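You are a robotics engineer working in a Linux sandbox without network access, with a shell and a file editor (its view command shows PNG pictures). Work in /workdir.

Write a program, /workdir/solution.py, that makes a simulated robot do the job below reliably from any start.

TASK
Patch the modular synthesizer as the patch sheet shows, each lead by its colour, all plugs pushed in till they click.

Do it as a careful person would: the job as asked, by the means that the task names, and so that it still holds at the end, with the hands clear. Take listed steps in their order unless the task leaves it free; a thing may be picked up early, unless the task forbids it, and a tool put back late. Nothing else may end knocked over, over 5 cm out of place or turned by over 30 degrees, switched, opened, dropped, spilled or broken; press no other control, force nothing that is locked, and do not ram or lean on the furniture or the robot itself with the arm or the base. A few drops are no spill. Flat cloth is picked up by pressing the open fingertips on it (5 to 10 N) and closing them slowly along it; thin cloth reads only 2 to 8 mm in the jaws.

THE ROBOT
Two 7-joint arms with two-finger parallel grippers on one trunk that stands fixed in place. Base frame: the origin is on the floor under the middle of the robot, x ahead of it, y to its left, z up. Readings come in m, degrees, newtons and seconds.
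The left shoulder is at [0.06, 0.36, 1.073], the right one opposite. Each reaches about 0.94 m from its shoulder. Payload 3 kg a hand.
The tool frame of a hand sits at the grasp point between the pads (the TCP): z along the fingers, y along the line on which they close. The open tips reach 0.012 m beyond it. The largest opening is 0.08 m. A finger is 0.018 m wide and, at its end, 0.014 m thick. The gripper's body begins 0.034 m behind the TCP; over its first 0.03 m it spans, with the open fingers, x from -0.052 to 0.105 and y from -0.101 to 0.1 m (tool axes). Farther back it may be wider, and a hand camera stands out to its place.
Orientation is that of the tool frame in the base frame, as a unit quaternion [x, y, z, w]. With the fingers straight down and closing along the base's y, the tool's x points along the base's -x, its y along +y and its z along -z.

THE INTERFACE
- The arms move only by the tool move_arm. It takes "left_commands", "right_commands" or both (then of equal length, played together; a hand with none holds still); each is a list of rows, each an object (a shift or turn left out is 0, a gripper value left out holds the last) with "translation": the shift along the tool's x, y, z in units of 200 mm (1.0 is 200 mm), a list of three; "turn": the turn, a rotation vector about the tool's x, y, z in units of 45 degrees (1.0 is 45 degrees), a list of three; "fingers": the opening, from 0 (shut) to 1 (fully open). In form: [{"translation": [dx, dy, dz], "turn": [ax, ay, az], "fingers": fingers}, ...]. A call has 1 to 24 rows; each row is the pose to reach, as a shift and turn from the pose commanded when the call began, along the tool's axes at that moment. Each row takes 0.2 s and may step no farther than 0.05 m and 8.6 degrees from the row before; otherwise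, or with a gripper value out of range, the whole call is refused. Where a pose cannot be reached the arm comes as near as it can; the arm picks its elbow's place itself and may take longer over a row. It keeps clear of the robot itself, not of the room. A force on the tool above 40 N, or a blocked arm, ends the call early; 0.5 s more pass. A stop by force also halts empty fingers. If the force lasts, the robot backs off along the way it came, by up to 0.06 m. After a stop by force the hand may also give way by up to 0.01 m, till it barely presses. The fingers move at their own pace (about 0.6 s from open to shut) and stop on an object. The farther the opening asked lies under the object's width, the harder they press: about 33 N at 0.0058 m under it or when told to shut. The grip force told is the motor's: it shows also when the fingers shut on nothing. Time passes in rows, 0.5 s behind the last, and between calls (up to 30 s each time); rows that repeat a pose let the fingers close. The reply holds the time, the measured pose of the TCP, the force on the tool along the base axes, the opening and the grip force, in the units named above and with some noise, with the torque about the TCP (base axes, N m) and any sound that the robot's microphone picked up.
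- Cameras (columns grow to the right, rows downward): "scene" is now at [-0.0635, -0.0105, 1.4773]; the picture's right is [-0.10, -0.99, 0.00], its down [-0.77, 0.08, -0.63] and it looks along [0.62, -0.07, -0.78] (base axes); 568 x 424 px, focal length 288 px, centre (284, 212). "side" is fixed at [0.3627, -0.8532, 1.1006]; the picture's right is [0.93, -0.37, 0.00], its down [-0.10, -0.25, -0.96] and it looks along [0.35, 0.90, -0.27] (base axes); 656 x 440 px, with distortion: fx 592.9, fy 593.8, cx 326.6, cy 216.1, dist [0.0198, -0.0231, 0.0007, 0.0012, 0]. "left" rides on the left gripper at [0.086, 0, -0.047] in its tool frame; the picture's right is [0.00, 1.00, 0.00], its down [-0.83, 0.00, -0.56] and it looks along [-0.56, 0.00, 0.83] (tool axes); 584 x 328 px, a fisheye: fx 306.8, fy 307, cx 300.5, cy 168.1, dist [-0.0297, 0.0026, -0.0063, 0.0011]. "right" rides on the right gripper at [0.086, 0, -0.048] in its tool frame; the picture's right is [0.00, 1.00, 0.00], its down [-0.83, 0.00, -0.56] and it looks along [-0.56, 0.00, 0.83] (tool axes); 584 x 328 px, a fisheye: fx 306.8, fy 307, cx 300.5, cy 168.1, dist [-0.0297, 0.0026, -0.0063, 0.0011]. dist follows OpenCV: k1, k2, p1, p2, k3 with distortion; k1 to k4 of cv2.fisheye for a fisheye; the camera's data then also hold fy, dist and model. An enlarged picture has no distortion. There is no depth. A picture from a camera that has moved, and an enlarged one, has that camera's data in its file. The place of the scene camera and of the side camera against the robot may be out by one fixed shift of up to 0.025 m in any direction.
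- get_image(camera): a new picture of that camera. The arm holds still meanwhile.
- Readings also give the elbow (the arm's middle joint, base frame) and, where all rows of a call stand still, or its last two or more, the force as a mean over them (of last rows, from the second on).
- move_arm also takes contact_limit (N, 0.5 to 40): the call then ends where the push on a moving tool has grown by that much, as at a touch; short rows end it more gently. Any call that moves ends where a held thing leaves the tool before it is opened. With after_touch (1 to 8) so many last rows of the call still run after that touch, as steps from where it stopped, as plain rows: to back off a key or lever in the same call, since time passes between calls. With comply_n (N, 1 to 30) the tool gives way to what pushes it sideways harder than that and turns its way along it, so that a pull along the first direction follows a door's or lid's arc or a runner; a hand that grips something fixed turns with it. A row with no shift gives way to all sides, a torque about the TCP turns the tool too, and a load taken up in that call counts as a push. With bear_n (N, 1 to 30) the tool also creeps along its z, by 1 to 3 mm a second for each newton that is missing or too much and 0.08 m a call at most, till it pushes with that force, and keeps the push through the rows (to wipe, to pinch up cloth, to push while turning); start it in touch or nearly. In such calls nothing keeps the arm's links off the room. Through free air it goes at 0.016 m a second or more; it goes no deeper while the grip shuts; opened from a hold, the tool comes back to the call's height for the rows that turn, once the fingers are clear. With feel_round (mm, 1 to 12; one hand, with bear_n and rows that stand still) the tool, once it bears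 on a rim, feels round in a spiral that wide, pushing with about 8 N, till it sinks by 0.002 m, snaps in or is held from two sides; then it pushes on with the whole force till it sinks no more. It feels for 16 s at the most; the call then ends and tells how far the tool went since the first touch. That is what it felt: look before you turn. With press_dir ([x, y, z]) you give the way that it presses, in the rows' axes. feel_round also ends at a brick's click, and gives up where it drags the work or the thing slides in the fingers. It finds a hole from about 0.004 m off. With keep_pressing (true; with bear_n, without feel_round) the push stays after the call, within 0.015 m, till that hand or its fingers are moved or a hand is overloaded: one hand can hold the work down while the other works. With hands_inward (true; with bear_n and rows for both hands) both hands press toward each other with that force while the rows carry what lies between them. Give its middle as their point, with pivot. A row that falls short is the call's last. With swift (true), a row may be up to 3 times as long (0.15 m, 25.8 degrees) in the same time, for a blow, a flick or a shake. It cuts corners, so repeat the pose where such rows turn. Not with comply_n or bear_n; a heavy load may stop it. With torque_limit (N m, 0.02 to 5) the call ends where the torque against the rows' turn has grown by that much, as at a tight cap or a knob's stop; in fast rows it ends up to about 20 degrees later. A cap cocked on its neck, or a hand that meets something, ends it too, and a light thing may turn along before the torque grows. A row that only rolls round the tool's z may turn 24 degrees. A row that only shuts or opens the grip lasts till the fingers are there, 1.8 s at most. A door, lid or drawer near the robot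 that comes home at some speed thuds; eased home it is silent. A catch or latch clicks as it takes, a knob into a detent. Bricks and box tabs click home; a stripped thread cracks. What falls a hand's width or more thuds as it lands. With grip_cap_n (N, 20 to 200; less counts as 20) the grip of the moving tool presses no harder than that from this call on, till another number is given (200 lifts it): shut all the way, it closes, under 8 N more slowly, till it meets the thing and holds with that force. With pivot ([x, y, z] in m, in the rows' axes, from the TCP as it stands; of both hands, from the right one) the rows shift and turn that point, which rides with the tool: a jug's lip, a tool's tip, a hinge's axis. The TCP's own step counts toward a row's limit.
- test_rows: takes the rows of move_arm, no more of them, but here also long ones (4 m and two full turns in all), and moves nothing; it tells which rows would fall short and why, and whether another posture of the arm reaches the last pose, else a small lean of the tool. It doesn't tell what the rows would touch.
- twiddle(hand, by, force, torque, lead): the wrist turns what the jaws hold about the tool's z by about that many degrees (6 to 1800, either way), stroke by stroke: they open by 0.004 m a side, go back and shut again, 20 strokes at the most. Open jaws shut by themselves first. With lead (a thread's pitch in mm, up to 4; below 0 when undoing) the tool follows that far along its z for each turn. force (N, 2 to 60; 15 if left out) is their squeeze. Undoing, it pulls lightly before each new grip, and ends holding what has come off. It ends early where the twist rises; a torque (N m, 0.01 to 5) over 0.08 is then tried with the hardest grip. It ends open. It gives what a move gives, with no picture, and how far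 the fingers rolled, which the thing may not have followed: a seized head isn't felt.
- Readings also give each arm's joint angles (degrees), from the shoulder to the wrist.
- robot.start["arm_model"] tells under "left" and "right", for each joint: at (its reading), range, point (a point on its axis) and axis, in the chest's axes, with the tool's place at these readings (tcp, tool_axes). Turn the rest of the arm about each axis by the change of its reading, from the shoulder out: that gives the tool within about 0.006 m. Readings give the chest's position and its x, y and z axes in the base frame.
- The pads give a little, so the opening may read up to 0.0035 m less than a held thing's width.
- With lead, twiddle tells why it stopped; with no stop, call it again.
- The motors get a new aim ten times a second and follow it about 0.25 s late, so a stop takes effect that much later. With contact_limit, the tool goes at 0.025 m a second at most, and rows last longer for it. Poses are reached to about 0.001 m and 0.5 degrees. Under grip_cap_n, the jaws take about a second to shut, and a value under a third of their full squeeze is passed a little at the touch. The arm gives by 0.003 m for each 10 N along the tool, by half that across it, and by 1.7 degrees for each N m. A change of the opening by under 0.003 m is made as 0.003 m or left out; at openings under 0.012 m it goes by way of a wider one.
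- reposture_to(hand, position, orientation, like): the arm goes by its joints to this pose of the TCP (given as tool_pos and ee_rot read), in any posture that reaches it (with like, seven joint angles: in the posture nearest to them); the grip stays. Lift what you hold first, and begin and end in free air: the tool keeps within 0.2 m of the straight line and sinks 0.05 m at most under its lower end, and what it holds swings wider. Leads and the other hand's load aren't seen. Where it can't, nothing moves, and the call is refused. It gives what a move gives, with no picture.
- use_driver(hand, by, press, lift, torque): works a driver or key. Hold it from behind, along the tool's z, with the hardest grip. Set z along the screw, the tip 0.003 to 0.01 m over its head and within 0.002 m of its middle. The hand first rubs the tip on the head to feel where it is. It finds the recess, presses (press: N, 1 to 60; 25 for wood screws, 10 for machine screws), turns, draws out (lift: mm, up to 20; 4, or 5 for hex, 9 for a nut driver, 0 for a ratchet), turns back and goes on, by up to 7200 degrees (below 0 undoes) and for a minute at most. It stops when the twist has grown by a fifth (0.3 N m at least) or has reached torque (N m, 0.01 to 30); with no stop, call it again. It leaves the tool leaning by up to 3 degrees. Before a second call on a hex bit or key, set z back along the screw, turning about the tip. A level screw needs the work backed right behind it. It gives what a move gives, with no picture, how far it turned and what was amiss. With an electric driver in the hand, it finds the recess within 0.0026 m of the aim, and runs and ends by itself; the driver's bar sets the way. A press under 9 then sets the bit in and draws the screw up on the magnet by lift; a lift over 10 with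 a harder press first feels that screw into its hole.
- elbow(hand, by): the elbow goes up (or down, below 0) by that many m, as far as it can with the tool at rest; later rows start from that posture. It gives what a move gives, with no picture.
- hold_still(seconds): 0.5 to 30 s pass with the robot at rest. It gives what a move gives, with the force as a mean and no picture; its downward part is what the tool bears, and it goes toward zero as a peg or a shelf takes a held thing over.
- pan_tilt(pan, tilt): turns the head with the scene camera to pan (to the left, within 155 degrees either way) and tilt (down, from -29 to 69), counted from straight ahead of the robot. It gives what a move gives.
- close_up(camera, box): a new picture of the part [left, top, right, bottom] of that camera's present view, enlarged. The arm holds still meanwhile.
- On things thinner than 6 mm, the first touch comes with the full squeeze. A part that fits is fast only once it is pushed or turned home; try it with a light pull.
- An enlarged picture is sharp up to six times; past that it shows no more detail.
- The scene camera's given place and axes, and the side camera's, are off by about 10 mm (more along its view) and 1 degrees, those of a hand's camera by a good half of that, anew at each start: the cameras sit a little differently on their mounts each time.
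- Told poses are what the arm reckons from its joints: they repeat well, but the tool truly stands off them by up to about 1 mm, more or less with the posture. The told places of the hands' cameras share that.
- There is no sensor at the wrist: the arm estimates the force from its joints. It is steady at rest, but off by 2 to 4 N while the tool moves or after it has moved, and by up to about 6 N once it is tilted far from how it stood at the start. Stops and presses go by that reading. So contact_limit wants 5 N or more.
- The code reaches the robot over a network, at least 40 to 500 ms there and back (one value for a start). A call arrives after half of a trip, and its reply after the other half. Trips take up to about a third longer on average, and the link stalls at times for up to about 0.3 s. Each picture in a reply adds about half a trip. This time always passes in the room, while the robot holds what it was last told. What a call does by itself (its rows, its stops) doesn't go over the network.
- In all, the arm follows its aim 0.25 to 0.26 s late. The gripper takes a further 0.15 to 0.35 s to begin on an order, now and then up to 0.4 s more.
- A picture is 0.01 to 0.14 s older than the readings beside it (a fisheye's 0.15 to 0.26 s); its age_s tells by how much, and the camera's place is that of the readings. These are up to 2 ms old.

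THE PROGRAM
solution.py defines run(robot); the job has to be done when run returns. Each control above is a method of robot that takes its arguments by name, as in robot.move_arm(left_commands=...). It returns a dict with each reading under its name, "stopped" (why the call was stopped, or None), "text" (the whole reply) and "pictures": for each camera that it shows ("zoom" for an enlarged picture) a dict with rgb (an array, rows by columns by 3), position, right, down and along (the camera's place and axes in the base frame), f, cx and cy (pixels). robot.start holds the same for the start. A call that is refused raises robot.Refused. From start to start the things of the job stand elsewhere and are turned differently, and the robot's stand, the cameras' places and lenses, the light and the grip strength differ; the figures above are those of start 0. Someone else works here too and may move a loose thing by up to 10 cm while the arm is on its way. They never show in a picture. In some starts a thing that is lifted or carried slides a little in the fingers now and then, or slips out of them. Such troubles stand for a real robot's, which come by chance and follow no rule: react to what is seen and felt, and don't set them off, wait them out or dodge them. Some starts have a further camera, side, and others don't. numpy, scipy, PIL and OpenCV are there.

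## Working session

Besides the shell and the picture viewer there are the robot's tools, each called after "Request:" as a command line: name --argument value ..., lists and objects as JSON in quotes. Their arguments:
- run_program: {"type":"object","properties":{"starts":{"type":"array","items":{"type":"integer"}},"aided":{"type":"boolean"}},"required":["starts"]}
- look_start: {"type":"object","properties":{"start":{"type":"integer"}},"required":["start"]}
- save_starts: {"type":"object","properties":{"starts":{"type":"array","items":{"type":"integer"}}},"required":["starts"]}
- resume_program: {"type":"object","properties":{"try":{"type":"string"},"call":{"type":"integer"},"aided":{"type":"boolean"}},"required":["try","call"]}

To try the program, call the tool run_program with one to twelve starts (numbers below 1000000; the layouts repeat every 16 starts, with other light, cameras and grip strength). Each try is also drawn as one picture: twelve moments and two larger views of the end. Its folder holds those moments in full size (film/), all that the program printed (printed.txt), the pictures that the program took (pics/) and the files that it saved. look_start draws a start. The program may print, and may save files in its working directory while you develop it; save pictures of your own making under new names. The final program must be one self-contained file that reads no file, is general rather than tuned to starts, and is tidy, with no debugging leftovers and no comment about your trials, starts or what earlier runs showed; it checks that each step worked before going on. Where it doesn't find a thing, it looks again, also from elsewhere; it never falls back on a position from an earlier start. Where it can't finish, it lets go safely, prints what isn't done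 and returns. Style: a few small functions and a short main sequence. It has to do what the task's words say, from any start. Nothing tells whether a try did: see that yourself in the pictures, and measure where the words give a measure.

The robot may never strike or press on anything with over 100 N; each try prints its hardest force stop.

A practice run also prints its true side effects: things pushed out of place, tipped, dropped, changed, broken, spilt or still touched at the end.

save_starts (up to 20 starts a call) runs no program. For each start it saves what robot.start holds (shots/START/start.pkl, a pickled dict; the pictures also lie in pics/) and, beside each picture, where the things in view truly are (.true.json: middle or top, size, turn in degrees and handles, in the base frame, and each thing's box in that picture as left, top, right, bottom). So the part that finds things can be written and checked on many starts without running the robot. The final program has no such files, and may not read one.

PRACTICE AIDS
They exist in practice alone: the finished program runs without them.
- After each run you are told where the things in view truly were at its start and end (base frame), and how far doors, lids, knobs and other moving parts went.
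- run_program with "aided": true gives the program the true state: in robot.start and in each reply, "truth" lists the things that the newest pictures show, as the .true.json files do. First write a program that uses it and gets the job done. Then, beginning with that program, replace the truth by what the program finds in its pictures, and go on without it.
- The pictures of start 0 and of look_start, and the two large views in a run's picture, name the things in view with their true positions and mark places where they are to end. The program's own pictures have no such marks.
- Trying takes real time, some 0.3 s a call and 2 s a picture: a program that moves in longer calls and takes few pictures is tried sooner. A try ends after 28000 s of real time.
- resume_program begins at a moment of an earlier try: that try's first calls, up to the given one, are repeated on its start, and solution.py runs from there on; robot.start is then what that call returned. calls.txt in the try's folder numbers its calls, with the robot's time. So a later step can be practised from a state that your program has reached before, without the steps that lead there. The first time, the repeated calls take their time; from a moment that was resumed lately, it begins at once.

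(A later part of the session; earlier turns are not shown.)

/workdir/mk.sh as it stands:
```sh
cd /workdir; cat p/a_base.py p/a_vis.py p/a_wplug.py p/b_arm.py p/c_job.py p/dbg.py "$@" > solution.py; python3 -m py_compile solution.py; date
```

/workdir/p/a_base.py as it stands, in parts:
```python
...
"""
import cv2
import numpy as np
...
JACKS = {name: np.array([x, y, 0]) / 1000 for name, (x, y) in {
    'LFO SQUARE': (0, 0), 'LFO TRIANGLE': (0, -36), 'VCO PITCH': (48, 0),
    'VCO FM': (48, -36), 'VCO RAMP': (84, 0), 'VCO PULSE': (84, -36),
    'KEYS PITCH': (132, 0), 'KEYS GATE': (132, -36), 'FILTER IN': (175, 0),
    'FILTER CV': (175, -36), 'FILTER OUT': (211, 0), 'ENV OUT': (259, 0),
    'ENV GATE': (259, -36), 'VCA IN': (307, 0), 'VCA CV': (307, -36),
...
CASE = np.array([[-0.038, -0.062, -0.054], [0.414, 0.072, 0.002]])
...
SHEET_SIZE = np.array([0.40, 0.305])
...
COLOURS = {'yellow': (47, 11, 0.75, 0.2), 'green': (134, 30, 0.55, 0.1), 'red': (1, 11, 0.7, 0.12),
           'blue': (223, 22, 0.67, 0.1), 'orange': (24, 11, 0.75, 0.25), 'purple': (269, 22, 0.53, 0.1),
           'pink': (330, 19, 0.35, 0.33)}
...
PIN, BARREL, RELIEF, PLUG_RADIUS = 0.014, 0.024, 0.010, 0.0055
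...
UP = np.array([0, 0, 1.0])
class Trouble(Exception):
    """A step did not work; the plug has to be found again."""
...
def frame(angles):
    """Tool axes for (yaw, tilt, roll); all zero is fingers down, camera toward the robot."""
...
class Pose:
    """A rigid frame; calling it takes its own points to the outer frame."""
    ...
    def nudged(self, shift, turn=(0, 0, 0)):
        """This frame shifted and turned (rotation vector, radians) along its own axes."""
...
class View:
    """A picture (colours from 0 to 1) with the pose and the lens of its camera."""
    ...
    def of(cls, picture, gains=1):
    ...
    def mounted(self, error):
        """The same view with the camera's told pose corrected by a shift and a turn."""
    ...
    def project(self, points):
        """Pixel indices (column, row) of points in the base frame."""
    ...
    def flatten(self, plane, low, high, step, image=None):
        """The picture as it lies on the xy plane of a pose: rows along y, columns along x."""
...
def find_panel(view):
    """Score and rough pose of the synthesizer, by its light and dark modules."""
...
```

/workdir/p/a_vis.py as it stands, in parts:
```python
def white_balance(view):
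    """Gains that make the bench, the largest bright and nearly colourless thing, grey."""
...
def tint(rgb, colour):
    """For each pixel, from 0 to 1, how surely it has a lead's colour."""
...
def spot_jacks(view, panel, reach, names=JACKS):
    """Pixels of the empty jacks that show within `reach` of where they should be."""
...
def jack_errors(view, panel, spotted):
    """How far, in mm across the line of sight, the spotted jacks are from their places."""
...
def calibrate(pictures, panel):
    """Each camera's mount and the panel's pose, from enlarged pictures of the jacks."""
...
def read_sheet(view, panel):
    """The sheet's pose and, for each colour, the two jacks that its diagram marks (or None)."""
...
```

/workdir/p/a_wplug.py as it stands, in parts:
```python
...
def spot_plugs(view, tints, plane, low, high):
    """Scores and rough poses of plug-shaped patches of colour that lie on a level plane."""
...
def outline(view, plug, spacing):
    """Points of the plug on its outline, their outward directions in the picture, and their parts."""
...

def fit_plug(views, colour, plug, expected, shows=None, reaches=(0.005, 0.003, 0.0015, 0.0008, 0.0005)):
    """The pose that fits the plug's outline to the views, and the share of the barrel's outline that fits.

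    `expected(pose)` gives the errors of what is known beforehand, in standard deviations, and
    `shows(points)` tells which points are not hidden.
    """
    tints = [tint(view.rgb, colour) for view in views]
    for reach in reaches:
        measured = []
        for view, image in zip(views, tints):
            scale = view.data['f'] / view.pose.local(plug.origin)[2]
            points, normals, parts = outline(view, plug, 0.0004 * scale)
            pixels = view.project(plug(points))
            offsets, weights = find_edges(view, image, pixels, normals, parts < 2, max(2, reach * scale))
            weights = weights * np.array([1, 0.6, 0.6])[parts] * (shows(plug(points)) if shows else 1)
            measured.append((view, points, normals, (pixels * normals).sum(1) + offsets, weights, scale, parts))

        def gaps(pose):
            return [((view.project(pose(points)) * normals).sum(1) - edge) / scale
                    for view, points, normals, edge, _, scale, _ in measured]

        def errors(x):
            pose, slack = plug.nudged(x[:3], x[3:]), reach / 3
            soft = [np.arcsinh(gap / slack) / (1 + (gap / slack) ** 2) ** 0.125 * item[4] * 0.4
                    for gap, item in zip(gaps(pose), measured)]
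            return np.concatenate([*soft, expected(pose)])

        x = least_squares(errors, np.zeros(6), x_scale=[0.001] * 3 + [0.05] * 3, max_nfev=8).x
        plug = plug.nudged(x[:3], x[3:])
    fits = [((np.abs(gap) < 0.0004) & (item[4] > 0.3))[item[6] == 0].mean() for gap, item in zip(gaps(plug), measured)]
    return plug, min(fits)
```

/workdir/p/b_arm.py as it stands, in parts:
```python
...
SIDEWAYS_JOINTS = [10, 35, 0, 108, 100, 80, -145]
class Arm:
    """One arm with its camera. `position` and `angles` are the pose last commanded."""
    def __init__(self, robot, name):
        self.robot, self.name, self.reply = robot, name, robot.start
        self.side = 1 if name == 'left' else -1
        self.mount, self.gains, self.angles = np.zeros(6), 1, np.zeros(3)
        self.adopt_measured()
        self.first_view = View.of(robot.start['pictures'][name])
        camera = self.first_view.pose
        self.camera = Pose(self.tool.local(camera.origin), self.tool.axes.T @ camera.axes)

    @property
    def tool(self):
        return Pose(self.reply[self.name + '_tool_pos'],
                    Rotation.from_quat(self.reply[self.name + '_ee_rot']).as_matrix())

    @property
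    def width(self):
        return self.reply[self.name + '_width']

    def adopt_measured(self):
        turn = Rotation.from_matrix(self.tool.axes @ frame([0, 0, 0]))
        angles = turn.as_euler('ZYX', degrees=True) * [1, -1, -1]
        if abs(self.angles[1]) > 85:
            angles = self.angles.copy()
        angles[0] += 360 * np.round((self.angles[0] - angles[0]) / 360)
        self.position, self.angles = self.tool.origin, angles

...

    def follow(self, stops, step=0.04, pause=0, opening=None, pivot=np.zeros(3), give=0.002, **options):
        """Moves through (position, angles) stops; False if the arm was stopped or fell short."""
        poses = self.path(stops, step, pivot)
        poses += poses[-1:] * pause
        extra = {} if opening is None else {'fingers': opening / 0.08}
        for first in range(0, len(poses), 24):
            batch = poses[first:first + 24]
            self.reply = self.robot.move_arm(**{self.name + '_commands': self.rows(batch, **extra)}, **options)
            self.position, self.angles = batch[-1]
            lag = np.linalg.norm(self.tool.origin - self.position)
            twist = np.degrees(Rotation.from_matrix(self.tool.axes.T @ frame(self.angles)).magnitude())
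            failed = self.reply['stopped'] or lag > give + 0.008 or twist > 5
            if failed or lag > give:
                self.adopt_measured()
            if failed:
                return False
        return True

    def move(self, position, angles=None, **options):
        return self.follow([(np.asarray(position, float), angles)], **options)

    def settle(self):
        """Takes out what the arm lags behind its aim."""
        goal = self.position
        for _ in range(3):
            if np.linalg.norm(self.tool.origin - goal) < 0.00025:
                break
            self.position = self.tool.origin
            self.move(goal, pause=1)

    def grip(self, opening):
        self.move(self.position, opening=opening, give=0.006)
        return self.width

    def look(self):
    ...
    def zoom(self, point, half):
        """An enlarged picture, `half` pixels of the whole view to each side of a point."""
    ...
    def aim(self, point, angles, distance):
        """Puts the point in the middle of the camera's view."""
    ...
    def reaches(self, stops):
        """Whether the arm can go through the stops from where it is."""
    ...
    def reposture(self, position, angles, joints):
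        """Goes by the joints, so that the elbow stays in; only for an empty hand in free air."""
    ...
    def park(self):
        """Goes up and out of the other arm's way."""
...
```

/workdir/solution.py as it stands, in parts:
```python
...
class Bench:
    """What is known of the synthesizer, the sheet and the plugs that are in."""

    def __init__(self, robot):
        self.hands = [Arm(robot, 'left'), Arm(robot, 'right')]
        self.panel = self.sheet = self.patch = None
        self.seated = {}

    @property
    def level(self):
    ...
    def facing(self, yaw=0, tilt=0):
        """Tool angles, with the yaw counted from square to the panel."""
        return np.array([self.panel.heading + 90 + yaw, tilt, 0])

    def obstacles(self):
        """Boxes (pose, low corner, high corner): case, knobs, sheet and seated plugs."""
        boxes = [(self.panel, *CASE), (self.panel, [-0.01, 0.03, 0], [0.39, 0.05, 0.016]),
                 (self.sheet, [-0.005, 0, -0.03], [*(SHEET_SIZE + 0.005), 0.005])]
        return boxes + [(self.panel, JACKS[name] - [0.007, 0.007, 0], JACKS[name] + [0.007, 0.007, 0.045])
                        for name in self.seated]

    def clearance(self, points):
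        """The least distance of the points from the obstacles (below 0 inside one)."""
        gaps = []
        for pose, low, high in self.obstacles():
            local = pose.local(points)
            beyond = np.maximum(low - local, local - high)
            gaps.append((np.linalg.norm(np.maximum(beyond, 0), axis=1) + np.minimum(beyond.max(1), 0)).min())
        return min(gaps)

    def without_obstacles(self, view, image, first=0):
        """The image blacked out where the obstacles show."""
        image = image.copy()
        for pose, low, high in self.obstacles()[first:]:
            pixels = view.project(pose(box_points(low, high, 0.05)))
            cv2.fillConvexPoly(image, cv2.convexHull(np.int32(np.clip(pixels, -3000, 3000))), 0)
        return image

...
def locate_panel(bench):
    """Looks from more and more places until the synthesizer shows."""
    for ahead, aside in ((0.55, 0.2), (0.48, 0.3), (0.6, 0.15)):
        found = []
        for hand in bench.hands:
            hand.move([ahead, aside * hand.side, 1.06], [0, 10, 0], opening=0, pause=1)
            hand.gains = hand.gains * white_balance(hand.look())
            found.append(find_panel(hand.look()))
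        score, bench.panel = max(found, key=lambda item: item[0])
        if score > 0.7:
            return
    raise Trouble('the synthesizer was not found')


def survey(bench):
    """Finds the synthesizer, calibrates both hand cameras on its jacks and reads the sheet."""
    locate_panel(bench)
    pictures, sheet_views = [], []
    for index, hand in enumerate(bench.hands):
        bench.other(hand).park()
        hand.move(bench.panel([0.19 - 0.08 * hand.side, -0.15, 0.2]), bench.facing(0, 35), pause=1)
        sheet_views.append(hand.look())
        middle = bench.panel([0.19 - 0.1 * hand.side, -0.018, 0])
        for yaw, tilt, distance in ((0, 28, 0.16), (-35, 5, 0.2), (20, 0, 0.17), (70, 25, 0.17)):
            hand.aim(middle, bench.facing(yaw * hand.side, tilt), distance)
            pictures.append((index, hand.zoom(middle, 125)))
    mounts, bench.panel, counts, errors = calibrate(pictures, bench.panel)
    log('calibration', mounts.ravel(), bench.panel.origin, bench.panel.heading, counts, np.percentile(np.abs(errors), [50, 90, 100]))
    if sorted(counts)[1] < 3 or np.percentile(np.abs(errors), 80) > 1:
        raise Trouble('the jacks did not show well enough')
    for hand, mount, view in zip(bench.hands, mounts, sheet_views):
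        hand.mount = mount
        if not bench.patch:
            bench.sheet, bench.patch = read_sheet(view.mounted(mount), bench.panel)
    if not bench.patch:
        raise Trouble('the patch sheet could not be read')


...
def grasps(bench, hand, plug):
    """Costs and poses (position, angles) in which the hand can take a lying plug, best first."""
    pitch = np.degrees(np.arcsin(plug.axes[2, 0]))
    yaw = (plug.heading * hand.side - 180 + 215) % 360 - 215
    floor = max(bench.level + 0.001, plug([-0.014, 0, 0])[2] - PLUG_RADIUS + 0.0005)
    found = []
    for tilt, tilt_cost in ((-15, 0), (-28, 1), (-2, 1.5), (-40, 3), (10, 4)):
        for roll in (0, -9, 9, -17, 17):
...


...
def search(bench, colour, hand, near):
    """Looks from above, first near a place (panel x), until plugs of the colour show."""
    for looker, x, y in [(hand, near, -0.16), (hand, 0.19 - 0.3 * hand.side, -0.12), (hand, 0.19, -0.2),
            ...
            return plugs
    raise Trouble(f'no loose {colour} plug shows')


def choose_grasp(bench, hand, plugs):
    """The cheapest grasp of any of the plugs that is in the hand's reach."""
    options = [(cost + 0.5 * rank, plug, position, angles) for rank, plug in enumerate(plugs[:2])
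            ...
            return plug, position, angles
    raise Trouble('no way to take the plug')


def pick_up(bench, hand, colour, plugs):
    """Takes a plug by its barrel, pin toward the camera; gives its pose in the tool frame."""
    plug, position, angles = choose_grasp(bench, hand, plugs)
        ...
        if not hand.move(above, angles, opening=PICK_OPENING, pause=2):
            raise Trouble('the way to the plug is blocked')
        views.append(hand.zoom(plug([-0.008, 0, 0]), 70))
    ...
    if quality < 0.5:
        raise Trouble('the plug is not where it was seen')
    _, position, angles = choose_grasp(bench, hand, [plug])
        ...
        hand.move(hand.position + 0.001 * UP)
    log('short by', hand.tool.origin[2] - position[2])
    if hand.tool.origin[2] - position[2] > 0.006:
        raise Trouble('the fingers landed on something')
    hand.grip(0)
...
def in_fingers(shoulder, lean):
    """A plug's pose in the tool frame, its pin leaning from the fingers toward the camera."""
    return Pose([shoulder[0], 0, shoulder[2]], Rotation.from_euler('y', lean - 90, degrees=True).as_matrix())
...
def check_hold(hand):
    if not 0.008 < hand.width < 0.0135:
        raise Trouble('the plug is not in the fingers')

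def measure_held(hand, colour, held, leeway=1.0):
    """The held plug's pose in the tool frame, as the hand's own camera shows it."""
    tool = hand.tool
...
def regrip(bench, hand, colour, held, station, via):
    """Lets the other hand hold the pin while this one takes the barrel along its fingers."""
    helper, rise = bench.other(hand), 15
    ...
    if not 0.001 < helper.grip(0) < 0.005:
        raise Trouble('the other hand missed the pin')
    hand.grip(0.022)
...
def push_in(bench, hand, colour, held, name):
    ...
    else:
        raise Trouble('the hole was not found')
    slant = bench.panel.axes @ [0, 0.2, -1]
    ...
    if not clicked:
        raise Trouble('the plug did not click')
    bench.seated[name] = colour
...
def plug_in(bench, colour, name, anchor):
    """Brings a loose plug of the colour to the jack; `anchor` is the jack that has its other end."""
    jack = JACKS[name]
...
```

```bash
cd /workdir && python3 - <<'EOF'
import re
s=open('p/b_arm.py').read()
a=s.index('    def settle(self):'); b=s.index('    def grip(self, opening):')
s=s[:a]+s[b:]
s=s.replace("""            if failed or lag > give:
                self.adopt_measured()
            if failed:
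                return False
""","""            if failed:
                self.adopt_measured()
                return False
            if not pressing:
                self.position = self.position + (0.6 if lag < 0.002 else 1) * (self.tool.origin - self.position)
""").replace("pivot=np.zeros(3), give=0.002, **options):","pivot=np.zeros(3), pressing=False, **options):")
s=s.replace("lag > give + 0.008 or twist > 5","lag > (0.03 if pressing else 0.01) or twist > 5")
s=s.replace("self.move(self.position, opening=opening, give=0.006)","self.move(self.position, opening=opening, pressing=True)")
s=s.replace("""        self.mount, self.gains, self.angles = np.zeros(6), 1, np.zeros(3)
""","""        self.mount, self.gains, self.angles = np.zeros(6), 1, np.zeros(3)
        self.misses = []
""")
s=s.replace("""    def adopt_measured(self):""","""    @property
    def force(self):
        return np.array(self.reply[self.name + '_contact_force'])

    def adopt_measured(self):""")
open('p/b_arm.py','w').write(s)

s=open('p/a_wplug.py').read()
s=s.replace("""    fits = [((np.abs(gap) < 0.0004) & (item[4] > 0.3))[item[6] == 0].mean() for gap, item in zip(gaps(plug), measured)]
    return plug, min(fits)""","""    fits = [np.average((np.abs(gap) < 0.0004) & (item[4] > 0.3), weights=shows(plug(item[1])) * (item[6] == 0) + 0.001)
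            for gap, item in zip(gaps(plug), measured)]
    return plug, min(fits)""")
s=s.replace("expected, shows=None, reaches","expected, shows=lambda points: 1, reaches").replace("(shows(plug(points)) if shows else 1)","shows(plug(points))")
open('p/a_wplug.py','w').write(s)
EOF
cat > p/c_job.py <<'EOF'


# ---------------------------------------------------------------- the bench

def box_points(low, high, spacing=0.012):
    axes = [np.linspace(a, b, int(np.ceil((b - a) / spacing)) + 1) for a, b in zip(low, high)]
    return np.stack(np.meshgrid(*axes), -1).reshape(-1, 3)


# Points that fill the hand, in the tool frame: fingers, palm, wrist, a box on its back, camera.
FINGERS = box_points([-0.009, -0.025, -0.035], [0.009, 0.025, 0.012])
HAND = np.vstack([box_points([-0.016, -0.1, -0.05], [0.016, 0.1, -0.036]),
                  box_points([-0.028, -0.103, -0.1], [0.028, 0.103, -0.055]),
                  box_points([-0.05, -0.05, -0.25], [0.05, 0.05, -0.11], 0.03),
                  box_points([-0.052, -0.016, -0.064], [-0.034, 0.016, -0.034]),
                  box_points([0.076, -0.014, -0.074], [0.108, 0.014, -0.04])])


class Bench:
    """What is known of the synthesizer, the sheet and the plugs that are in."""

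    def __init__(self, robot):
        self.hands = [Arm(robot, 'left'), Arm(robot, 'right')]
        self.panel = self.sheet = self.patch = None
        self.seated = {}

    @property
    def level(self):
        return self.panel.origin[2] + CASE[0, 2]

    def other(self, hand):
        return self.hands[hand is self.hands[0]]

    def facing(self, yaw=0, tilt=0):
        """Tool angles, with the yaw counted from square to the panel."""
        return np.array([self.panel.heading + 90 + yaw, tilt, 0])

    def obstacles(self):
        """Boxes (pose, low corner, high corner): case, knobs, sheet and seated plugs."""
        boxes = [(self.panel, *CASE), (self.panel, [-0.01, 0.03, 0], [0.39, 0.05, 0.016]),
                 (self.sheet, [-0.005, 0, -0.03], [*(SHEET_SIZE + 0.005), 0.005])]
        return boxes + [(self.panel, JACKS[name] - [0.007, 0.007, 0], JACKS[name] + [0.007, 0.007, 0.045])
                        for name in self.seated]

    def clearance(self, points):
        """The least distance of the points from the obstacles (below 0 inside one)."""
        gaps = []
        for pose, low, high in self.obstacles():
            local = pose.local(points)
            beyond = np.maximum(low - local, local - high)
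            gaps.append((np.linalg.norm(np.maximum(beyond, 0), axis=1) + np.minimum(beyond.max(1), 0)).min())
        return min(gaps)

    def without_obstacles(self, view, image, first=0):
        """The image blacked out where the obstacles show."""
        image = image.copy()
        for pose, low, high in self.obstacles()[first:]:
            pixels = view.project(pose(box_points(low, high, 0.05)))
            cv2.fillConvexPoly(image, cv2.convexHull(np.int32(np.clip(pixels, -3000, 3000))), 0)
        return image

    def loose_plugs(self, view, colour):
        """Scores and rough poses of the plugs of a colour that lie on the bench or on the panel, best first."""
        tints = tint(view.rgb, colour)
        on_bench = spot_plugs(view, self.without_obstacles(view, tints),
                              self.panel.nudged([0, 0, CASE[0, 2] + PLUG_RADIUS]), [-0.45, -0.3], [0.83, 0.2])
        on_panel = spot_plugs(view, self.without_obstacles(view, tints, 2),
                              self.panel.nudged([0, 0, PLUG_RADIUS]), CASE[0, :2] + [0.012, 0], CASE[1, :2] - [0.012, 0])
        return sorted(on_bench + on_panel, key=lambda item: -item[0])

    def clutter(self, view, colours=COLOURS, plug=None):
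        """Points on top of the leads that lie on the bench, but for one plug."""
        tints = self.without_obstacles(view, np.max([tint(view.rgb, colour) for colour in colours], 0))
        if plug:
            own = view.project(plug(box_points([-0.04, -0.007, -0.006], [0.004, 0.007, 0.006])))
            cv2.fillConvexPoly(tints, cv2.convexHull(np.int32(own)), 0)
        plane, low, step = self.panel.nudged([0, 0, CASE[0, 2] + 0.004]), np.array([-0.45, -0.3]), 0.0015
        mask = np.uint8(view.flatten(plane, low, [0.83, 0.2], step, tints) > 0.5)
        thick = cv2.morphologyEx(mask, cv2.MORPH_OPEN, np.ones((5, 5)))
        rows, columns = np.nonzero(mask)
        return plane(np.c_[low + step * np.c_[columns, rows], 0.007 * thick[rows, columns]])


def locate_panel(bench):
    """Looks from more and more places until the synthesizer shows."""
    for ahead, aside in ((0.55, 0.2), (0.48, 0.3), (0.6, 0.15)):
        found = []
        for hand in bench.hands:
            hand.move([ahead, aside * hand.side, 1.06], [0, 10, 0], opening=0, pause=1)
            hand.gains = hand.gains * white_balance(hand.look())
            found.append(find_panel(hand.look()))
        score, bench.panel = max(found, key=lambda item: item[0])
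        if score > 0.7:
            return
    raise Trouble('the synthesizer was not found')


def survey(bench):
    """Finds the synthesizer, calibrates both hand cameras on its jacks and reads the sheet."""
    locate_panel(bench)
    pictures, sheet_views = [], []
    for index, hand in enumerate(bench.hands):
        bench.other(hand).park()
        hand.move(bench.panel([0.19 - 0.08 * hand.side, -0.15, 0.2]), bench.facing(0, 35), pause=1)
        sheet_views.append(hand.look())
        middle = bench.panel([0.19 - 0.1 * hand.side, -0.018, 0])
        for yaw, tilt, distance in ((0, 28, 0.16), (-35, 5, 0.2), (20, 0, 0.17), (70, 25, 0.17)):
            hand.aim(middle, bench.facing(yaw * hand.side, tilt), distance)
            pictures.append((index, hand.zoom(middle, 125)))
    mounts, bench.panel, counts, errors = calibrate(pictures, bench.panel)
    log('calibration', mounts.ravel(), bench.panel.origin, bench.panel.heading, counts, np.percentile(np.abs(errors), [50, 90, 100]))
    if sorted(counts)[1] < 3 or np.percentile(np.abs(errors), 80) > 1:
        raise Trouble('the jacks did not show well enough')
    for hand, mount, view in zip(bench.hands, mounts, sheet_views):
        hand.mount = mount
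        if not bench.patch:
            bench.sheet, bench.patch = read_sheet(view.mounted(mount), bench.panel)
    if not bench.patch:
        raise Trouble('the patch sheet could not be read')


# ---------------------------------------------------------------- picking up

PICK_OPENING = 0.02


def grasps(bench, hand, plug, clutter):
    """Costs and poses (position, angles) in which the hand can take a lying plug, best first."""
    pitch = np.degrees(np.arcsin(plug.axes[2, 0]))
    yaw = (plug.heading * hand.side - 180 + 215) % 360 - 215
    clutter = clutter[np.linalg.norm(clutter - plug.origin, axis=1) < 0.05]
    found = []
    for (tilt, tilt_cost), roll, skew, along in product(((-15, 0), (-28, 1), (-2, 1.5), (-40, 3), (10, 4)), (0, -9, 9, -17, 17),
                                                        (0, -12, 12, -24, 24), (0.0125, 0.017, 0.008)):
        angles = np.array([(yaw + skew) * hand.side, tilt - np.clip(pitch, -15, 15), roll])
        axes, middle = frame(angles), plug([-along, 0, 0])
        position = middle - axes @ [0, 0, 0.0065]
        position[2] = max(bench.level + 0.001, middle[2] - PLUG_RADIUS) - (FINGERS * [1, 0.85, 1] @ axes.T)[:, 2].min()
        under = Pose(position, axes).local(clutter)
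        under = under[(np.abs(under[:, 0]) < 0.0105) & (np.abs(under[:, 1]) < 0.026)]
        lift = max(0, 0.0125 - np.sort(np.r_[under[:, 2], [1] * 4])[3])
        position = position - lift * axes[:, 2]
        body, shallow = Pose(position, axes)(HAND), max(0, (middle - position) @ axes[:, 2] - 0.009)
        room = min(bench.clearance(body), body[:, 2].min() - bench.level,
                   bench.clearance(Pose(position + 0.008 * UP, axes)(FINGERS)) + 0.003)
        cost = (tilt_cost + (roll / 7) ** 2 + (skew / 10) ** 2 + abs(along - 0.0125) * 400 + max(0, 0.012 - room) * 400
                + max(0, yaw + skew - 105) / 6 + max(0, -40 - yaw - skew) / 20 + lift * 500 + shallow * 1000)
        if room > 0.003 and shallow < 0.004:
            found.append((cost, position, angles))
    return sorted(found, key=lambda item: item[0])


def search(bench, colour, hand, near):
    """Looks from above, first near a place (panel x), until plugs of the colour show."""
    for looker, x, y in [(hand, near, -0.16), (hand, 0.19 - 0.3 * hand.side, -0.12), (hand, 0.19, -0.2),
                         (bench.other(hand), 0.19 + 0.3 * hand.side, -0.12)]:
        bench.other(looker).park()
        looker.move(bench.panel([x, y, 0.22]), bench.facing(0, 3), opening=0, pause=1)
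        view = looker.look()
        plugs = bench.loose_plugs(view, colour)
        log('search', colour, [(round(float(s), 2), bench.panel.local(p.origin).round(3).tolist(), round(p.heading)) for s, p in plugs[:4]])
        if plugs and plugs[0][0] > 0.72:
            return view, [plug for score, plug in plugs[:2] if score > max(0.72, plugs[0][0] - 0.15)]
    raise Trouble(f'no loose {colour} plug shows')


def choose_grasp(bench, hand, view, plugs):
    """The cheapest grasp of any of the plugs that is in the hand's reach."""
    options = [(cost + 0.5 * rank, plug, position, angles) for rank, plug in enumerate(plugs)
               for cost, position, angles in grasps(bench, hand, plug, bench.clutter(view, plug=plug))]
    for cost, plug, position, angles in sorted(options, key=lambda item: item[0])[:25]:
        if hand.reaches([(position + 0.12 * UP, angles), (position, angles)]):
            log('grasp', round(cost, 1), position, angles.round())
            return plug, position, angles
    raise Trouble('no way to take the plug')


def measure_lying(views, colour, guess):
    """A lying plug's pose and the quality of the fit; its squarish barrel may lie on a corner."""
    def expected(plug):
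        return [(plug([-0.012, 0, 0])[2] - guess([-0.012, 0, 0])[2]) / 0.006, plug.axes[2, 0] / 0.15, plug.axes[2, 1]]

    fits = [fit_plug(views, colour, guess.nudged([0, 0, 0], [roll, 0, 0]), expected) for roll in (0, 0.6)]
    return max(fits, key=lambda fit: fit[1])


def pick_up(bench, hand, colour, view, plugs):
    """Takes a plug by its barrel, pin toward the camera; gives its pose in the tool frame."""
    plug, position, angles = choose_grasp(bench, hand, view, plugs)
    views = []
    for height, aside in ((0.13, 0.04), (0.07, 0)):
        above = position + height * UP + aside * frame(angles)[:, 1] * np.sign(-frame(angles)[0, 1])
        if not hand.move(above, angles, opening=PICK_OPENING, pause=2):
            raise Trouble('the way to the plug is blocked')
        views.append(hand.zoom(plug([-0.01, 0, 0]), 75))
        if len(views) == 1:
            plug = next((seen for _, seen in bench.loose_plugs(views[0], colour)
                         if np.linalg.norm(seen.origin - plug.origin) < 0.03), plug)
        plug, quality = measure_lying(views, colour, plug)
        show('pick', views[-1], plug, quality, bench.panel.local(plug.origin), plug.heading, plug.axes[2])
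    if quality < 0.45:
        raise Trouble('the plug is not where it was seen')
    _, position, angles = choose_grasp(bench, hand, views[1], [plug])
    hand.follow([(position + 0.07 * UP, angles), (position + 0.014 * UP, angles)], step=0.03, pause=1)
    if not hand.move(position, step=0.004, contact_limit=8):
        hand.move(hand.position + 0.0015 * UP)
    log('short by', hand.tool.origin[2] - position[2])
    if hand.tool.origin[2] - position[2] > 0.0065:
        raise Trouble('the fingers landed on something')
    hand.grip(0)
    check_hold(hand)
    pin = hand.tool.axes.T @ plug.axes[:, 0]
    return in_fingers(hand.tool.local(plug.origin), np.degrees(np.arctan2(pin[0], pin[2])))


# ---------------------------------------------------------------- regripping

PLUG_LEAN, PLUG_SHOULDER = 25, np.array([0.0096, 0, 0.0193])


def in_fingers(shoulder, lean):
    """A plug's pose in the tool frame, its pin leaning from the fingers toward the camera."""
    return Pose([shoulder[0], 0, shoulder[2]], Rotation.from_euler('y', lean - 90, degrees=True).as_matrix())


def lean_of(held):
    return np.degrees(np.arctan2(held.axes[0, 0], held.axes[2, 0]))


def check_hold(hand):
    if not 0.008 < hand.width < 0.0128:
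        raise Trouble('the plug is not in the fingers')


def measure_held(hand, colour, held, leeway=1.0):
    """The held plug's pose in the tool frame, as the hand's own camera shows it."""
    tool = hand.tool
    view = hand.zoom(tool(held([0.002, 0, 0])), 50)
    view = View(view.rgb, Pose(tool.local(view.pose.origin), tool.axes.T @ view.pose.axes), view.data)

    def expected(plug):
        return np.r_[(plug.origin - held.origin) / [0.002 * leeway, 0.001, 0.002 * leeway],
                     Rotation.from_matrix(held.axes.T @ plug.axes).as_rotvec(degrees=True) / [3, 4 * leeway, 1.5]]

    def shows(points):
        return np.where((np.abs(points[:, 0]) < 0.01) & (points[:, 2] < 0.013), 0.03, 1)

    plug, quality = fit_plug([view], colour, held, expected, shows)
    show('held', view, plug, quality, plug.origin * 1000, lean_of(plug), plug([PIN, 0, 0]) * 1000, hand.width)
    return plug


def carry(hand, stops, step=0.03):
    if not hand.follow(stops, step=step, pause=2):
        raise Trouble('the plug did not get there')
    check_hold(hand)


def regrip(bench, hand, colour, held, station, via):
    """Lets the other hand hold the pin while this one takes the barrel along its fingers."""
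    helper, rise = bench.other(hand), 15
    angles = bench.facing(90 * hand.side, lean_of(held) - 90 - rise)
    carry(hand, [*via, (station - frame(angles) @ held.origin, angles)])
    peek(bench, 'station')
    sideways = bench.facing(90 * hand.side, 90)
    inward = frame(sideways)[:, 2]
    waiting = station - 0.12 * inward
    waiting[2] = max(waiting[2], bench.level + 0.25)
    helper.reposture(waiting, sideways, SIDEWAYS_JOINTS)
    helper.move(station - 0.06 * inward, opening=0.022)
    held = measure_held(hand, colour, held, 2)
    plug = Pose(hand.tool(held.origin), hand.tool.axes @ held.axes)
    helper.move(plug([0.009, 0, 0]) - 0.007 * inward, step=0.02)
    if not 0.001 < helper.grip(0) < 0.005:
        raise Trouble('the other hand missed the pin')
    hand.grip(0.022)
    angles = hand.angles + [0, PLUG_LEAN - lean_of(held), 0]
    hand.move(plug.origin - frame(angles) @ PLUG_SHOULDER, angles, pivot=np.array([0, 0, 0.006]), pause=1)
    hand.grip(0)
    peek(bench, 'regrip')
    check_hold(hand)
    helper.grip(0.022)
    helper.follow([(station - 0.08 * inward, None), (waiting, None)])
    held = measure_held(hand, colour, in_fingers(PLUG_SHOULDER, PLUG_LEAN))
    helper.park()
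    return held


# ---------------------------------------------------------------- plugging in

def upright(bench, held, tip):
    """The tool pose that holds the plug upright with its tip at a place (panel frame)."""
    angles = bench.facing(0, lean_of(held))
    return bench.panel(tip) - frame(angles) @ held([PIN, 0, 0]), angles


def sight_jack(bench, hand, name):
    """The jack's place (panel frame) as this hand's camera sees it and its neighbours from close by."""
    view = hand.zoom(bench.panel(JACKS[name]), 110)
    spotted = spot_jacks(view, bench.panel, 0.004, [jack for jack in JACKS if jack not in bench.seated])
    shift = least_squares(lambda x: np.r_[jack_errors(view, bench.panel.nudged(x), spotted).ravel(), x / [0.01, 0.01, 0.003]],
                          np.zeros(3), x_scale=0.001, loss='cauchy', f_scale=0.2).x
    log('jack', name, name in spotted, len(spotted), shift * 1000)
    return JACKS[name] + shift


def find_hole(bench, hand, colour, held, jack):
    """Pokes round the jack till the pin sinks; gives the tool's place for the tip at the hole's mouth."""
    bias = np.median(hand.misses, 0) if hand.misses else np.array([0, -0.0007, 0])
    for across, back in ((0, 0), (0, -1.5), (0, 1.5), (0, -3), (1.3, -0.7), (-1.3, -0.7), (1.3, 0.9), (-1.3, 0.9), (0, 3)):
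        held = measure_held(hand, colour, held, 0.5)
        mouth, angles = upright(bench, held, jack + bias + np.array([across, back, 0]) / 1000)
        hand.move(mouth + 0.003 * UP, angles, step=0.02, pause=1)
        for push, least in ((0.005, 0.0012), (0.009, 0.0042)):
            hand.move(mouth - push * UP, step=0.003, pressing=True)
            tip = bench.panel.local(hand.tool(held([PIN, 0, 0]))) - jack
            log('poke', across, back, tip * 1000, hand.force)
            if -tip[2] < least:
                break
        else:
            hand.misses.append(tip * [1, 1, 0])
            return np.r_[hand.tool.origin[:2], mouth[2]]
        hand.move(mouth + 0.012 * UP, pause=1)
        check_hold(hand)
    raise Trouble('the hole was not found')


def push_home(bench, hand, mouth):
    """Pushes harder and harder till the plug clicks; the slant makes up for how the arm gives."""
    slant = bench.panel.axes @ [0, -0.15, -1]
    for beyond in (0.011, 0.015, 0.019):
        hand.follow([(mouth - 0.01 * UP, None), (mouth - 0.01 * UP + beyond * slant, None)], step=0.003, pressing=True)
        clicked = 'snap' in hand.reply['text']
        log('push', clicked, bench.panel.axes.T @ (hand.tool.origin - mouth) * 1000, hand.force)
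        if clicked:
            hand.move(mouth - (PIN + 0.0005) * UP, pressing=True)
            log('seated', bench.panel.axes.T @ (hand.tool.origin - mouth) * 1000, hand.force)
            return
    hand.move(mouth + 0.02 * UP, step=0.005)
    raise Trouble('the plug did not click')


def free_spot(bench, clutter, x):
    """The place (panel x) in front of the synthesizer, near `x`, where least lies about."""
    points = bench.panel.local(clutter)
    weights = np.where(points[:, 2] > CASE[0, 2] + 0.008, 4, 1)

    def cost(spot):
        return weights @ np.exp(-np.sum(((points[:, :2] - [spot, -0.155]) / [0.032, 0.04]) ** 2, 1)) + abs(spot - x) * 400

    return min(x + np.arange(-0.09, 0.091, 0.01), key=cost)


def plug_in(bench, colour, name, anchor):
    """Brings a loose plug of the colour to the jack; `anchor` is the jack that has its other end."""
    jack = JACKS[name]
    hand = bench.hands[int(bench.panel(jack)[1] < 0)] if anchor else bench.hands[int(jack[0] > 0.2)]
    view, plugs = search(bench, colour, hand, JACKS[anchor][0] if anchor else 0.19 - 0.22 * hand.side)
    held = pick_up(bench, hand, colour, view, plugs)
    if anchor:
        station = [JACKS[anchor][0] + 0.03 * hand.side, -0.15, 0.12]
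        via = [hand.position + 0.1 * UP]
        tips = [jack + [0, -0.05, 0.12], jack + [0, 0.05, 0.12], jack + [0, 0.045, 0.05]]
    else:
        spot = free_spot(bench, bench.clutter(view, set(COLOURS) - {colour}), jack[0])
        log('spot', spot - jack[0])
        station = [np.clip(jack[0], 0.09, 0.29), -0.19, 0.28]
        via = [hand.position + 0.15 * UP, bench.panel([bench.panel.local(hand.position)[0], -0.17, 0.28])]
        spot += 0.35 * (spot - jack[0])
        tips = [[spot, -0.25, 0.27], [spot, -0.25, 0.19], jack + [0, -0.06, 0.1]]
    held = regrip(bench, hand, colour, held, bench.panel(station), [(place, None) for place in via])
    turning = (hand.position - 0.02 * frame(hand.angles)[:, 2], bench.facing(60 * hand.side, -10))
    stops = [turning] + [upright(bench, held, tip) for tip in tips + [jack + [0, 0, 0.04]]]
    carry(hand, stops[:2], 0.02)
    peek(bench, 'hang')
    carry(hand, stops[2:3], 0.02)
    peek(bench, 'low')
    carry(hand, stops[3:], 0.02)
    peek(bench, 'hover')
    push_home(bench, hand, find_hole(bench, hand, colour, held, sight_jack(bench, hand, name)))
    bench.seated[name] = colour
    hand.grip(0.018)
    hand.follow([(hand.position - 0.04 * frame(hand.angles)[:, 2], None),
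                 (hand.position + bench.panel.axes @ [0, -0.03, 0.1], None)], step=0.02)


def let_go(bench, near):
    """Lays down what a hand holds in front of the synthesizer and takes both hands away."""
    holders = sorted((hand for hand in bench.hands if 0.001 < hand.width < 0.016), key=lambda hand: hand.width)
    for hand in bench.hands:
        if hand not in holders[-1:]:
            hand.grip(0.022)
            hand.move(hand.position - 0.06 * frame(hand.angles)[:, 2])
            hand.park()
    for hand in holders[-1:]:
        if hand.position[2] > bench.level + 0.03:
            spot = bench.panel([near, -0.16, CASE[0, 2] + 0.04])
            hand.follow([(hand.position + 0.04 * UP, None), (spot + 0.14 * UP, bench.facing(0, -15)), (spot, None)], step=0.02)
        hand.grip(0.022)
        hand.park()


def run(robot):
    bench = Bench(robot)
    survey(bench)
    order = sorted(bench.patch, key=lambda colour: (-sum(JACKS[name][1] for name in bench.patch[colour]),
                                                    abs(JACKS[bench.patch[colour][0]][0] - JACKS[bench.patch[colour][1]][0])))
    log(order)
    for colour in order[:LIMIT]:
        first, second = sorted(bench.patch[colour], key=lambda name: -abs(JACKS[name][0] - 0.17))
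        for name, anchor in ((first, None), (second, first)):
            for attempt in range(3):
                try:
                    log('=====', colour, name, attempt, bench.hands[0].robot.hold_still(seconds=0.5)['time'])
                    plug_in(bench, colour, name, anchor)
                    break
                except Trouble as trouble:
                    log('TROUBLE', trouble)
                    peek(bench, 'trouble', True)
                    let_go(bench, JACKS[first][0])
            else:
                print('gave up', colour, name, len(bench.seated))
                snapshot(bench)
                return
        snapshot(bench)
    for hand in bench.hands:
        hand.park()
    print('seated', len(bench.seated))
EOF
sed -i 's/^import cv2$/from itertools import product\n\nimport cv2/' p/a_base.py
cat > p/dbg.py <<'EOF'


_log=open('log.txt','w')
def log(*a):
    print(*a,file=_log,flush=True)
def _brief(r, n):
    extra=[l for l in r['text'].split('\n') if not l.startswith(('left_','right_','chest','head','time','left joints','right joints'))]
    return '%s t=%.1f at %s F %s w %s q %s el %s %s'%(n,r['time'],r[n+'_tool_pos'],r[n+'_contact_force'],r[n+'_width'],np.round(r[n+'_joint angles']).astype(int).tolist(),np.round(r[n+'_elbow'],2).tolist(),extra or '')
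_follow=Arm.follow
def _f(self,*a,**k):
    ok=_follow(self,*a,**k); log('   ','ok ' if ok else 'BAD',_brief(self.reply,self.name),np.round(self.angles).tolist()); return ok
Arm.follow=_f
np.set_printoptions(precision=4,suppress=True,linewidth=200)
LIMIT=7
PEEK=()
_count=[0]
def _save(kind,im):
    _count[0]+=1
    cv2.imwrite('d%03d_%s.jpg'%(_count[0],kind),np.uint8(np.clip(im,0,1)*255)[...,::-1])
def show(kind,view,plug,*info):
    im=view.rgb.copy(); pts,n,parts=outline(view,plug,7)
    for q in view.project(plug(pts)): cv2.circle(im,(int(round(q[0]*16)),int(round(q[1]*16))),14,(0,1,1),-1,cv2.LINE_8,4)
    _save(kind,im)
    log('show',_count[0],kind,*[np.round(i,4 if np.ndim(i)==0 and i<0.02 else 3 if np.max(np.abs(i))<2 else 1) for i in info])
def _scene(bench,kind,centre,hw,hh):
    r=bench.hands[0].robot
    v=View.of(r.start['pictures']['scene']); q=v.project(bench.panel(centre)); s=v.data['f']/288
    box=[max(0,int(q[0]-hw*s)),max(0,int(q[1]-hh*s)),int(q[0]+hw*s),int(q[1]+hh*s)]
    _save(kind,r.close_up(camera='scene',box=box)['pictures']['zoom']['rgb']/255); log('scene',_count[0],kind)
def peek(bench,kind,force=False):
    if force or kind in PEEK:
        _scene(bench,kind,[0.19,-0.1,0.06],130,90)
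def snapshot(bench):
    for h in bench.hands: h.park()
    _scene(bench,'snap',[0.19,-0.06,0],115,65)
EOF
cat > x.py <<'EOF'
LIMIT=2
PEEK=('station','regrip','hang','low','hover')
EOF
sh mk.sh x.py
```

```text
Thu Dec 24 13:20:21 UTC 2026
```

Request:
run_program --starts '[0,3,5]'

```text
start 0: the program ran to its end; ended at 311 s after 209 calls; force stops 0; side effects: none; picture: runs/013_start0/film.png
truly, at the start (base frame, m): yellow patch lead middle [0.679, 0.228, 0.743]; yellow plug middle [0.656, 0.135, 0.745], turned -68.0 degrees; yellow plug middle [0.617, 0.155, 0.745], turned -167.0 degrees; green patch lead middle [0.573, -0.277, 0.743]; green plug middle [0.593, -0.183, 0.745], turned 15.0 degrees; green plug middle [0.633, -0.202, 0.745], turned 5.0 degrees; red patch lead middle [0.886, 0.368, 0.743]; red plug middle [0.891, 0.272, 0.745], turned -150.0 degrees; red plug middle [0.847, 0.28, 0.745], turned -150.0 degrees; blue patch lead middle [0.638, 0.398, 0.743]; blue plug middle [0.67, 0.308, 0.745], turned -134.0 degrees; blue plug middle [0.626, 0.303, 0.745], turned -34.0 degrees; orange patch lead middle [0.663, -0.365, 0.743]; orange plug middle [0.606, -0.288, 0.745], turned 62.0 degrees; orange plug middle [0.645, -0.27, 0.745], turned 64.0 degrees; purple patch lead middle [0.635, -0.101, 0.743]
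truly, at the end (base frame, m): yellow patch lead middle [0.773, 0.114, 0.83]; yellow plug middle [0.793, 0.053, 0.803], turned -151.0 degrees; yellow plug middle [0.786, 0.137, 0.804], turned 5.0 degrees; green patch lead middle [0.573, -0.277, 0.743]; green plug middle [0.593, -0.183, 0.745], turned 15.0 degrees; green plug middle [0.633, -0.202, 0.745], turned 5.0 degrees; red patch lead middle [0.886, 0.368, 0.743]; red plug middle [0.891, 0.272, 0.745], turned -150.0 degrees; red plug middle [0.847, 0.28, 0.745], turned -150.0 degrees; blue patch lead middle [0.638, 0.398, 0.743]; blue plug middle [0.67, 0.308, 0.745], turned -134.0 degrees; blue plug middle [0.626, 0.303, 0.745], turned -34.0 degrees; orange patch lead middle [0.663, -0.365, 0.743]; orange plug middle [0.606, -0.288, 0.745], turned 62.0 degrees; orange plug middle [0.645, -0.27, 0.745], turned 64.0 degrees; purple patch lead middle [0.645, -0.103, 0.743]
seated 4

start 3: the program ran to its end; ended at 473 s after 355 calls; force stops 1, the hardest at 40 N; side effects: none; picture: runs/013_start3/film.png
truly, at the start (base frame, m): yellow patch lead middle [0.638, 0.265, 0.743]; yellow plug middle [0.63, 0.172, 0.745], turned -49.0 degrees; yellow plug middle [0.587, 0.182, 0.745], turned -156.0 degrees; green patch lead middle [0.613, -0.315, 0.743]; green plug middle [0.611, -0.218, 0.745], turned 28.0 degrees; green plug middle [0.654, -0.228, 0.745], turned 128.0 degrees; red patch lead middle [0.787, 0.37, 0.743]; red plug middle [0.791, 0.275, 0.745], turned -151.0 degrees; red plug middle [0.748, 0.283, 0.745], turned -151.0 degrees; blue patch lead middle [0.629, 0.36, 0.743]; blue plug middle [0.606, 0.267, 0.745], turned -68.0 degrees; blue plug middle [0.567,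 0.288, 0.745], turned -68.0 degrees; orange patch lead middle [0.673, -0.414, 0.743]; orange plug middle [0.647, -0.322, 0.745], turned 142.0 degrees; orange plug middle [0.691, -0.32, 0.745], turned 43.0 degrees; purple patch lead middle [0.526, -0.023, 0.743]
truly, at the end (base frame, m): yellow patch lead middle [0.775, 0.101, 0.836]; yellow plug middle [0.76, 0.054, 0.804], turned 24.0 degrees; yellow plug middle [0.763, 0.137, 0.803], turned -2.0 degrees; green patch lead middle [0.613, -0.315, 0.743]; green plug middle [0.615, -0.22, 0.745], turned 121.0 degrees; green plug middle [0.654, -0.228, 0.745], turned 128.0 degrees; red patch lead middle [0.787, 0.37, 0.743]; red plug middle [0.791, 0.275, 0.745], turned -151.0 degrees; red plug middle [0.748, 0.283, 0.745], turned -151.0 degrees; blue patch lead middle [0.629, 0.36, 0.743]; blue plug middle [0.602, 0.268, 0.745], turned -169.0 degrees; blue plug middle [0.567, 0.288, 0.745], turned -169.0 degrees; orange patch lead middle [0.669, -0.414, 0.743]; orange plug middle [0.647, -0.322, 0.745], turned 45.0 degrees; orange plug middle [0.69, -0.32, 0.745], turned 33.0 degrees; purple patch lead middle [0.526, -0.023, 0.743]
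seated 4

start 5: the program ran to its end; ended at 396 s after 305 calls; force stops 1, the hardest at 40 N; side effects: none; picture: runs/013_start5/film.png
truly, at the start (base frame, m): yellow patch lead middle [0.674, 0.384, 0.743]; yellow plug middle [0.723, 0.302, 0.745], turned -22.0 degrees; yellow plug middle [0.681, 0.289, 0.745], turned -122.0 degrees; green patch lead middle [0.75, -0.395, 0.743]; green plug middle [0.679, -0.331, 0.745], turned 75.0 degrees; green plug middle [0.715, -0.306, 0.745], turned 175.0 degrees; red patch lead middle [0.853, 0.4, 0.743]; red plug middle [0.861, 0.305, 0.745], turned -149.0 degrees; red plug middle [0.817, 0.311, 0.745], turned -148.0 degrees; blue patch lead middle [0.549, 0.313, 0.743]; blue plug middle [0.622, 0.252, 0.745], turned -103.0 degrees; blue plug middle [0.587, 0.225, 0.745], turned -3.0 degrees; orange patch lead middle [0.586, -0.301, 0.743]; orange plug middle [0.583, -0.205, 0.745], turned 135.0 degrees; orange plug middle [0.626, -0.214, 0.745], turned 29.0 degrees; purple patch lead middle [0.594, -0.121, 0.743]
truly, at the end (base frame, m): yellow patch lead middle [0.733, 0.08, 0.819]; yellow plug middle [0.75, 0.048, 0.807], turned 13.0 degrees; yellow plug middle [0.739, 0.131, 0.804], turned 7.0 degrees; green patch lead middle [0.731, -0.405, 0.743]; green plug middle [0.678, -0.33, 0.745], turned 56.0 degrees; green plug middle [0.714, -0.307, 0.745], turned 164.0 degrees; red patch lead middle [0.853, 0.4, 0.743]; red plug middle [0.861, 0.305, 0.745], turned -149.0 degrees; red plug middle [0.817, 0.311, 0.745], turned -148.0 degrees; blue patch lead middle [0.549, 0.313, 0.743]; blue plug middle [0.622, 0.252, 0.745], turned -103.0 degrees; blue plug middle [0.587,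 0.225, 0.745], turned -103.0 degrees; orange patch lead middle [0.586, -0.301, 0.743]; orange plug middle [0.583, -0.205, 0.745], turned 140.0 degrees; orange plug middle [0.626, -0.214, 0.745], turned 29.0 degrees; purple patch lead middle [0.594, -0.121, 0.743]
seated 4
```

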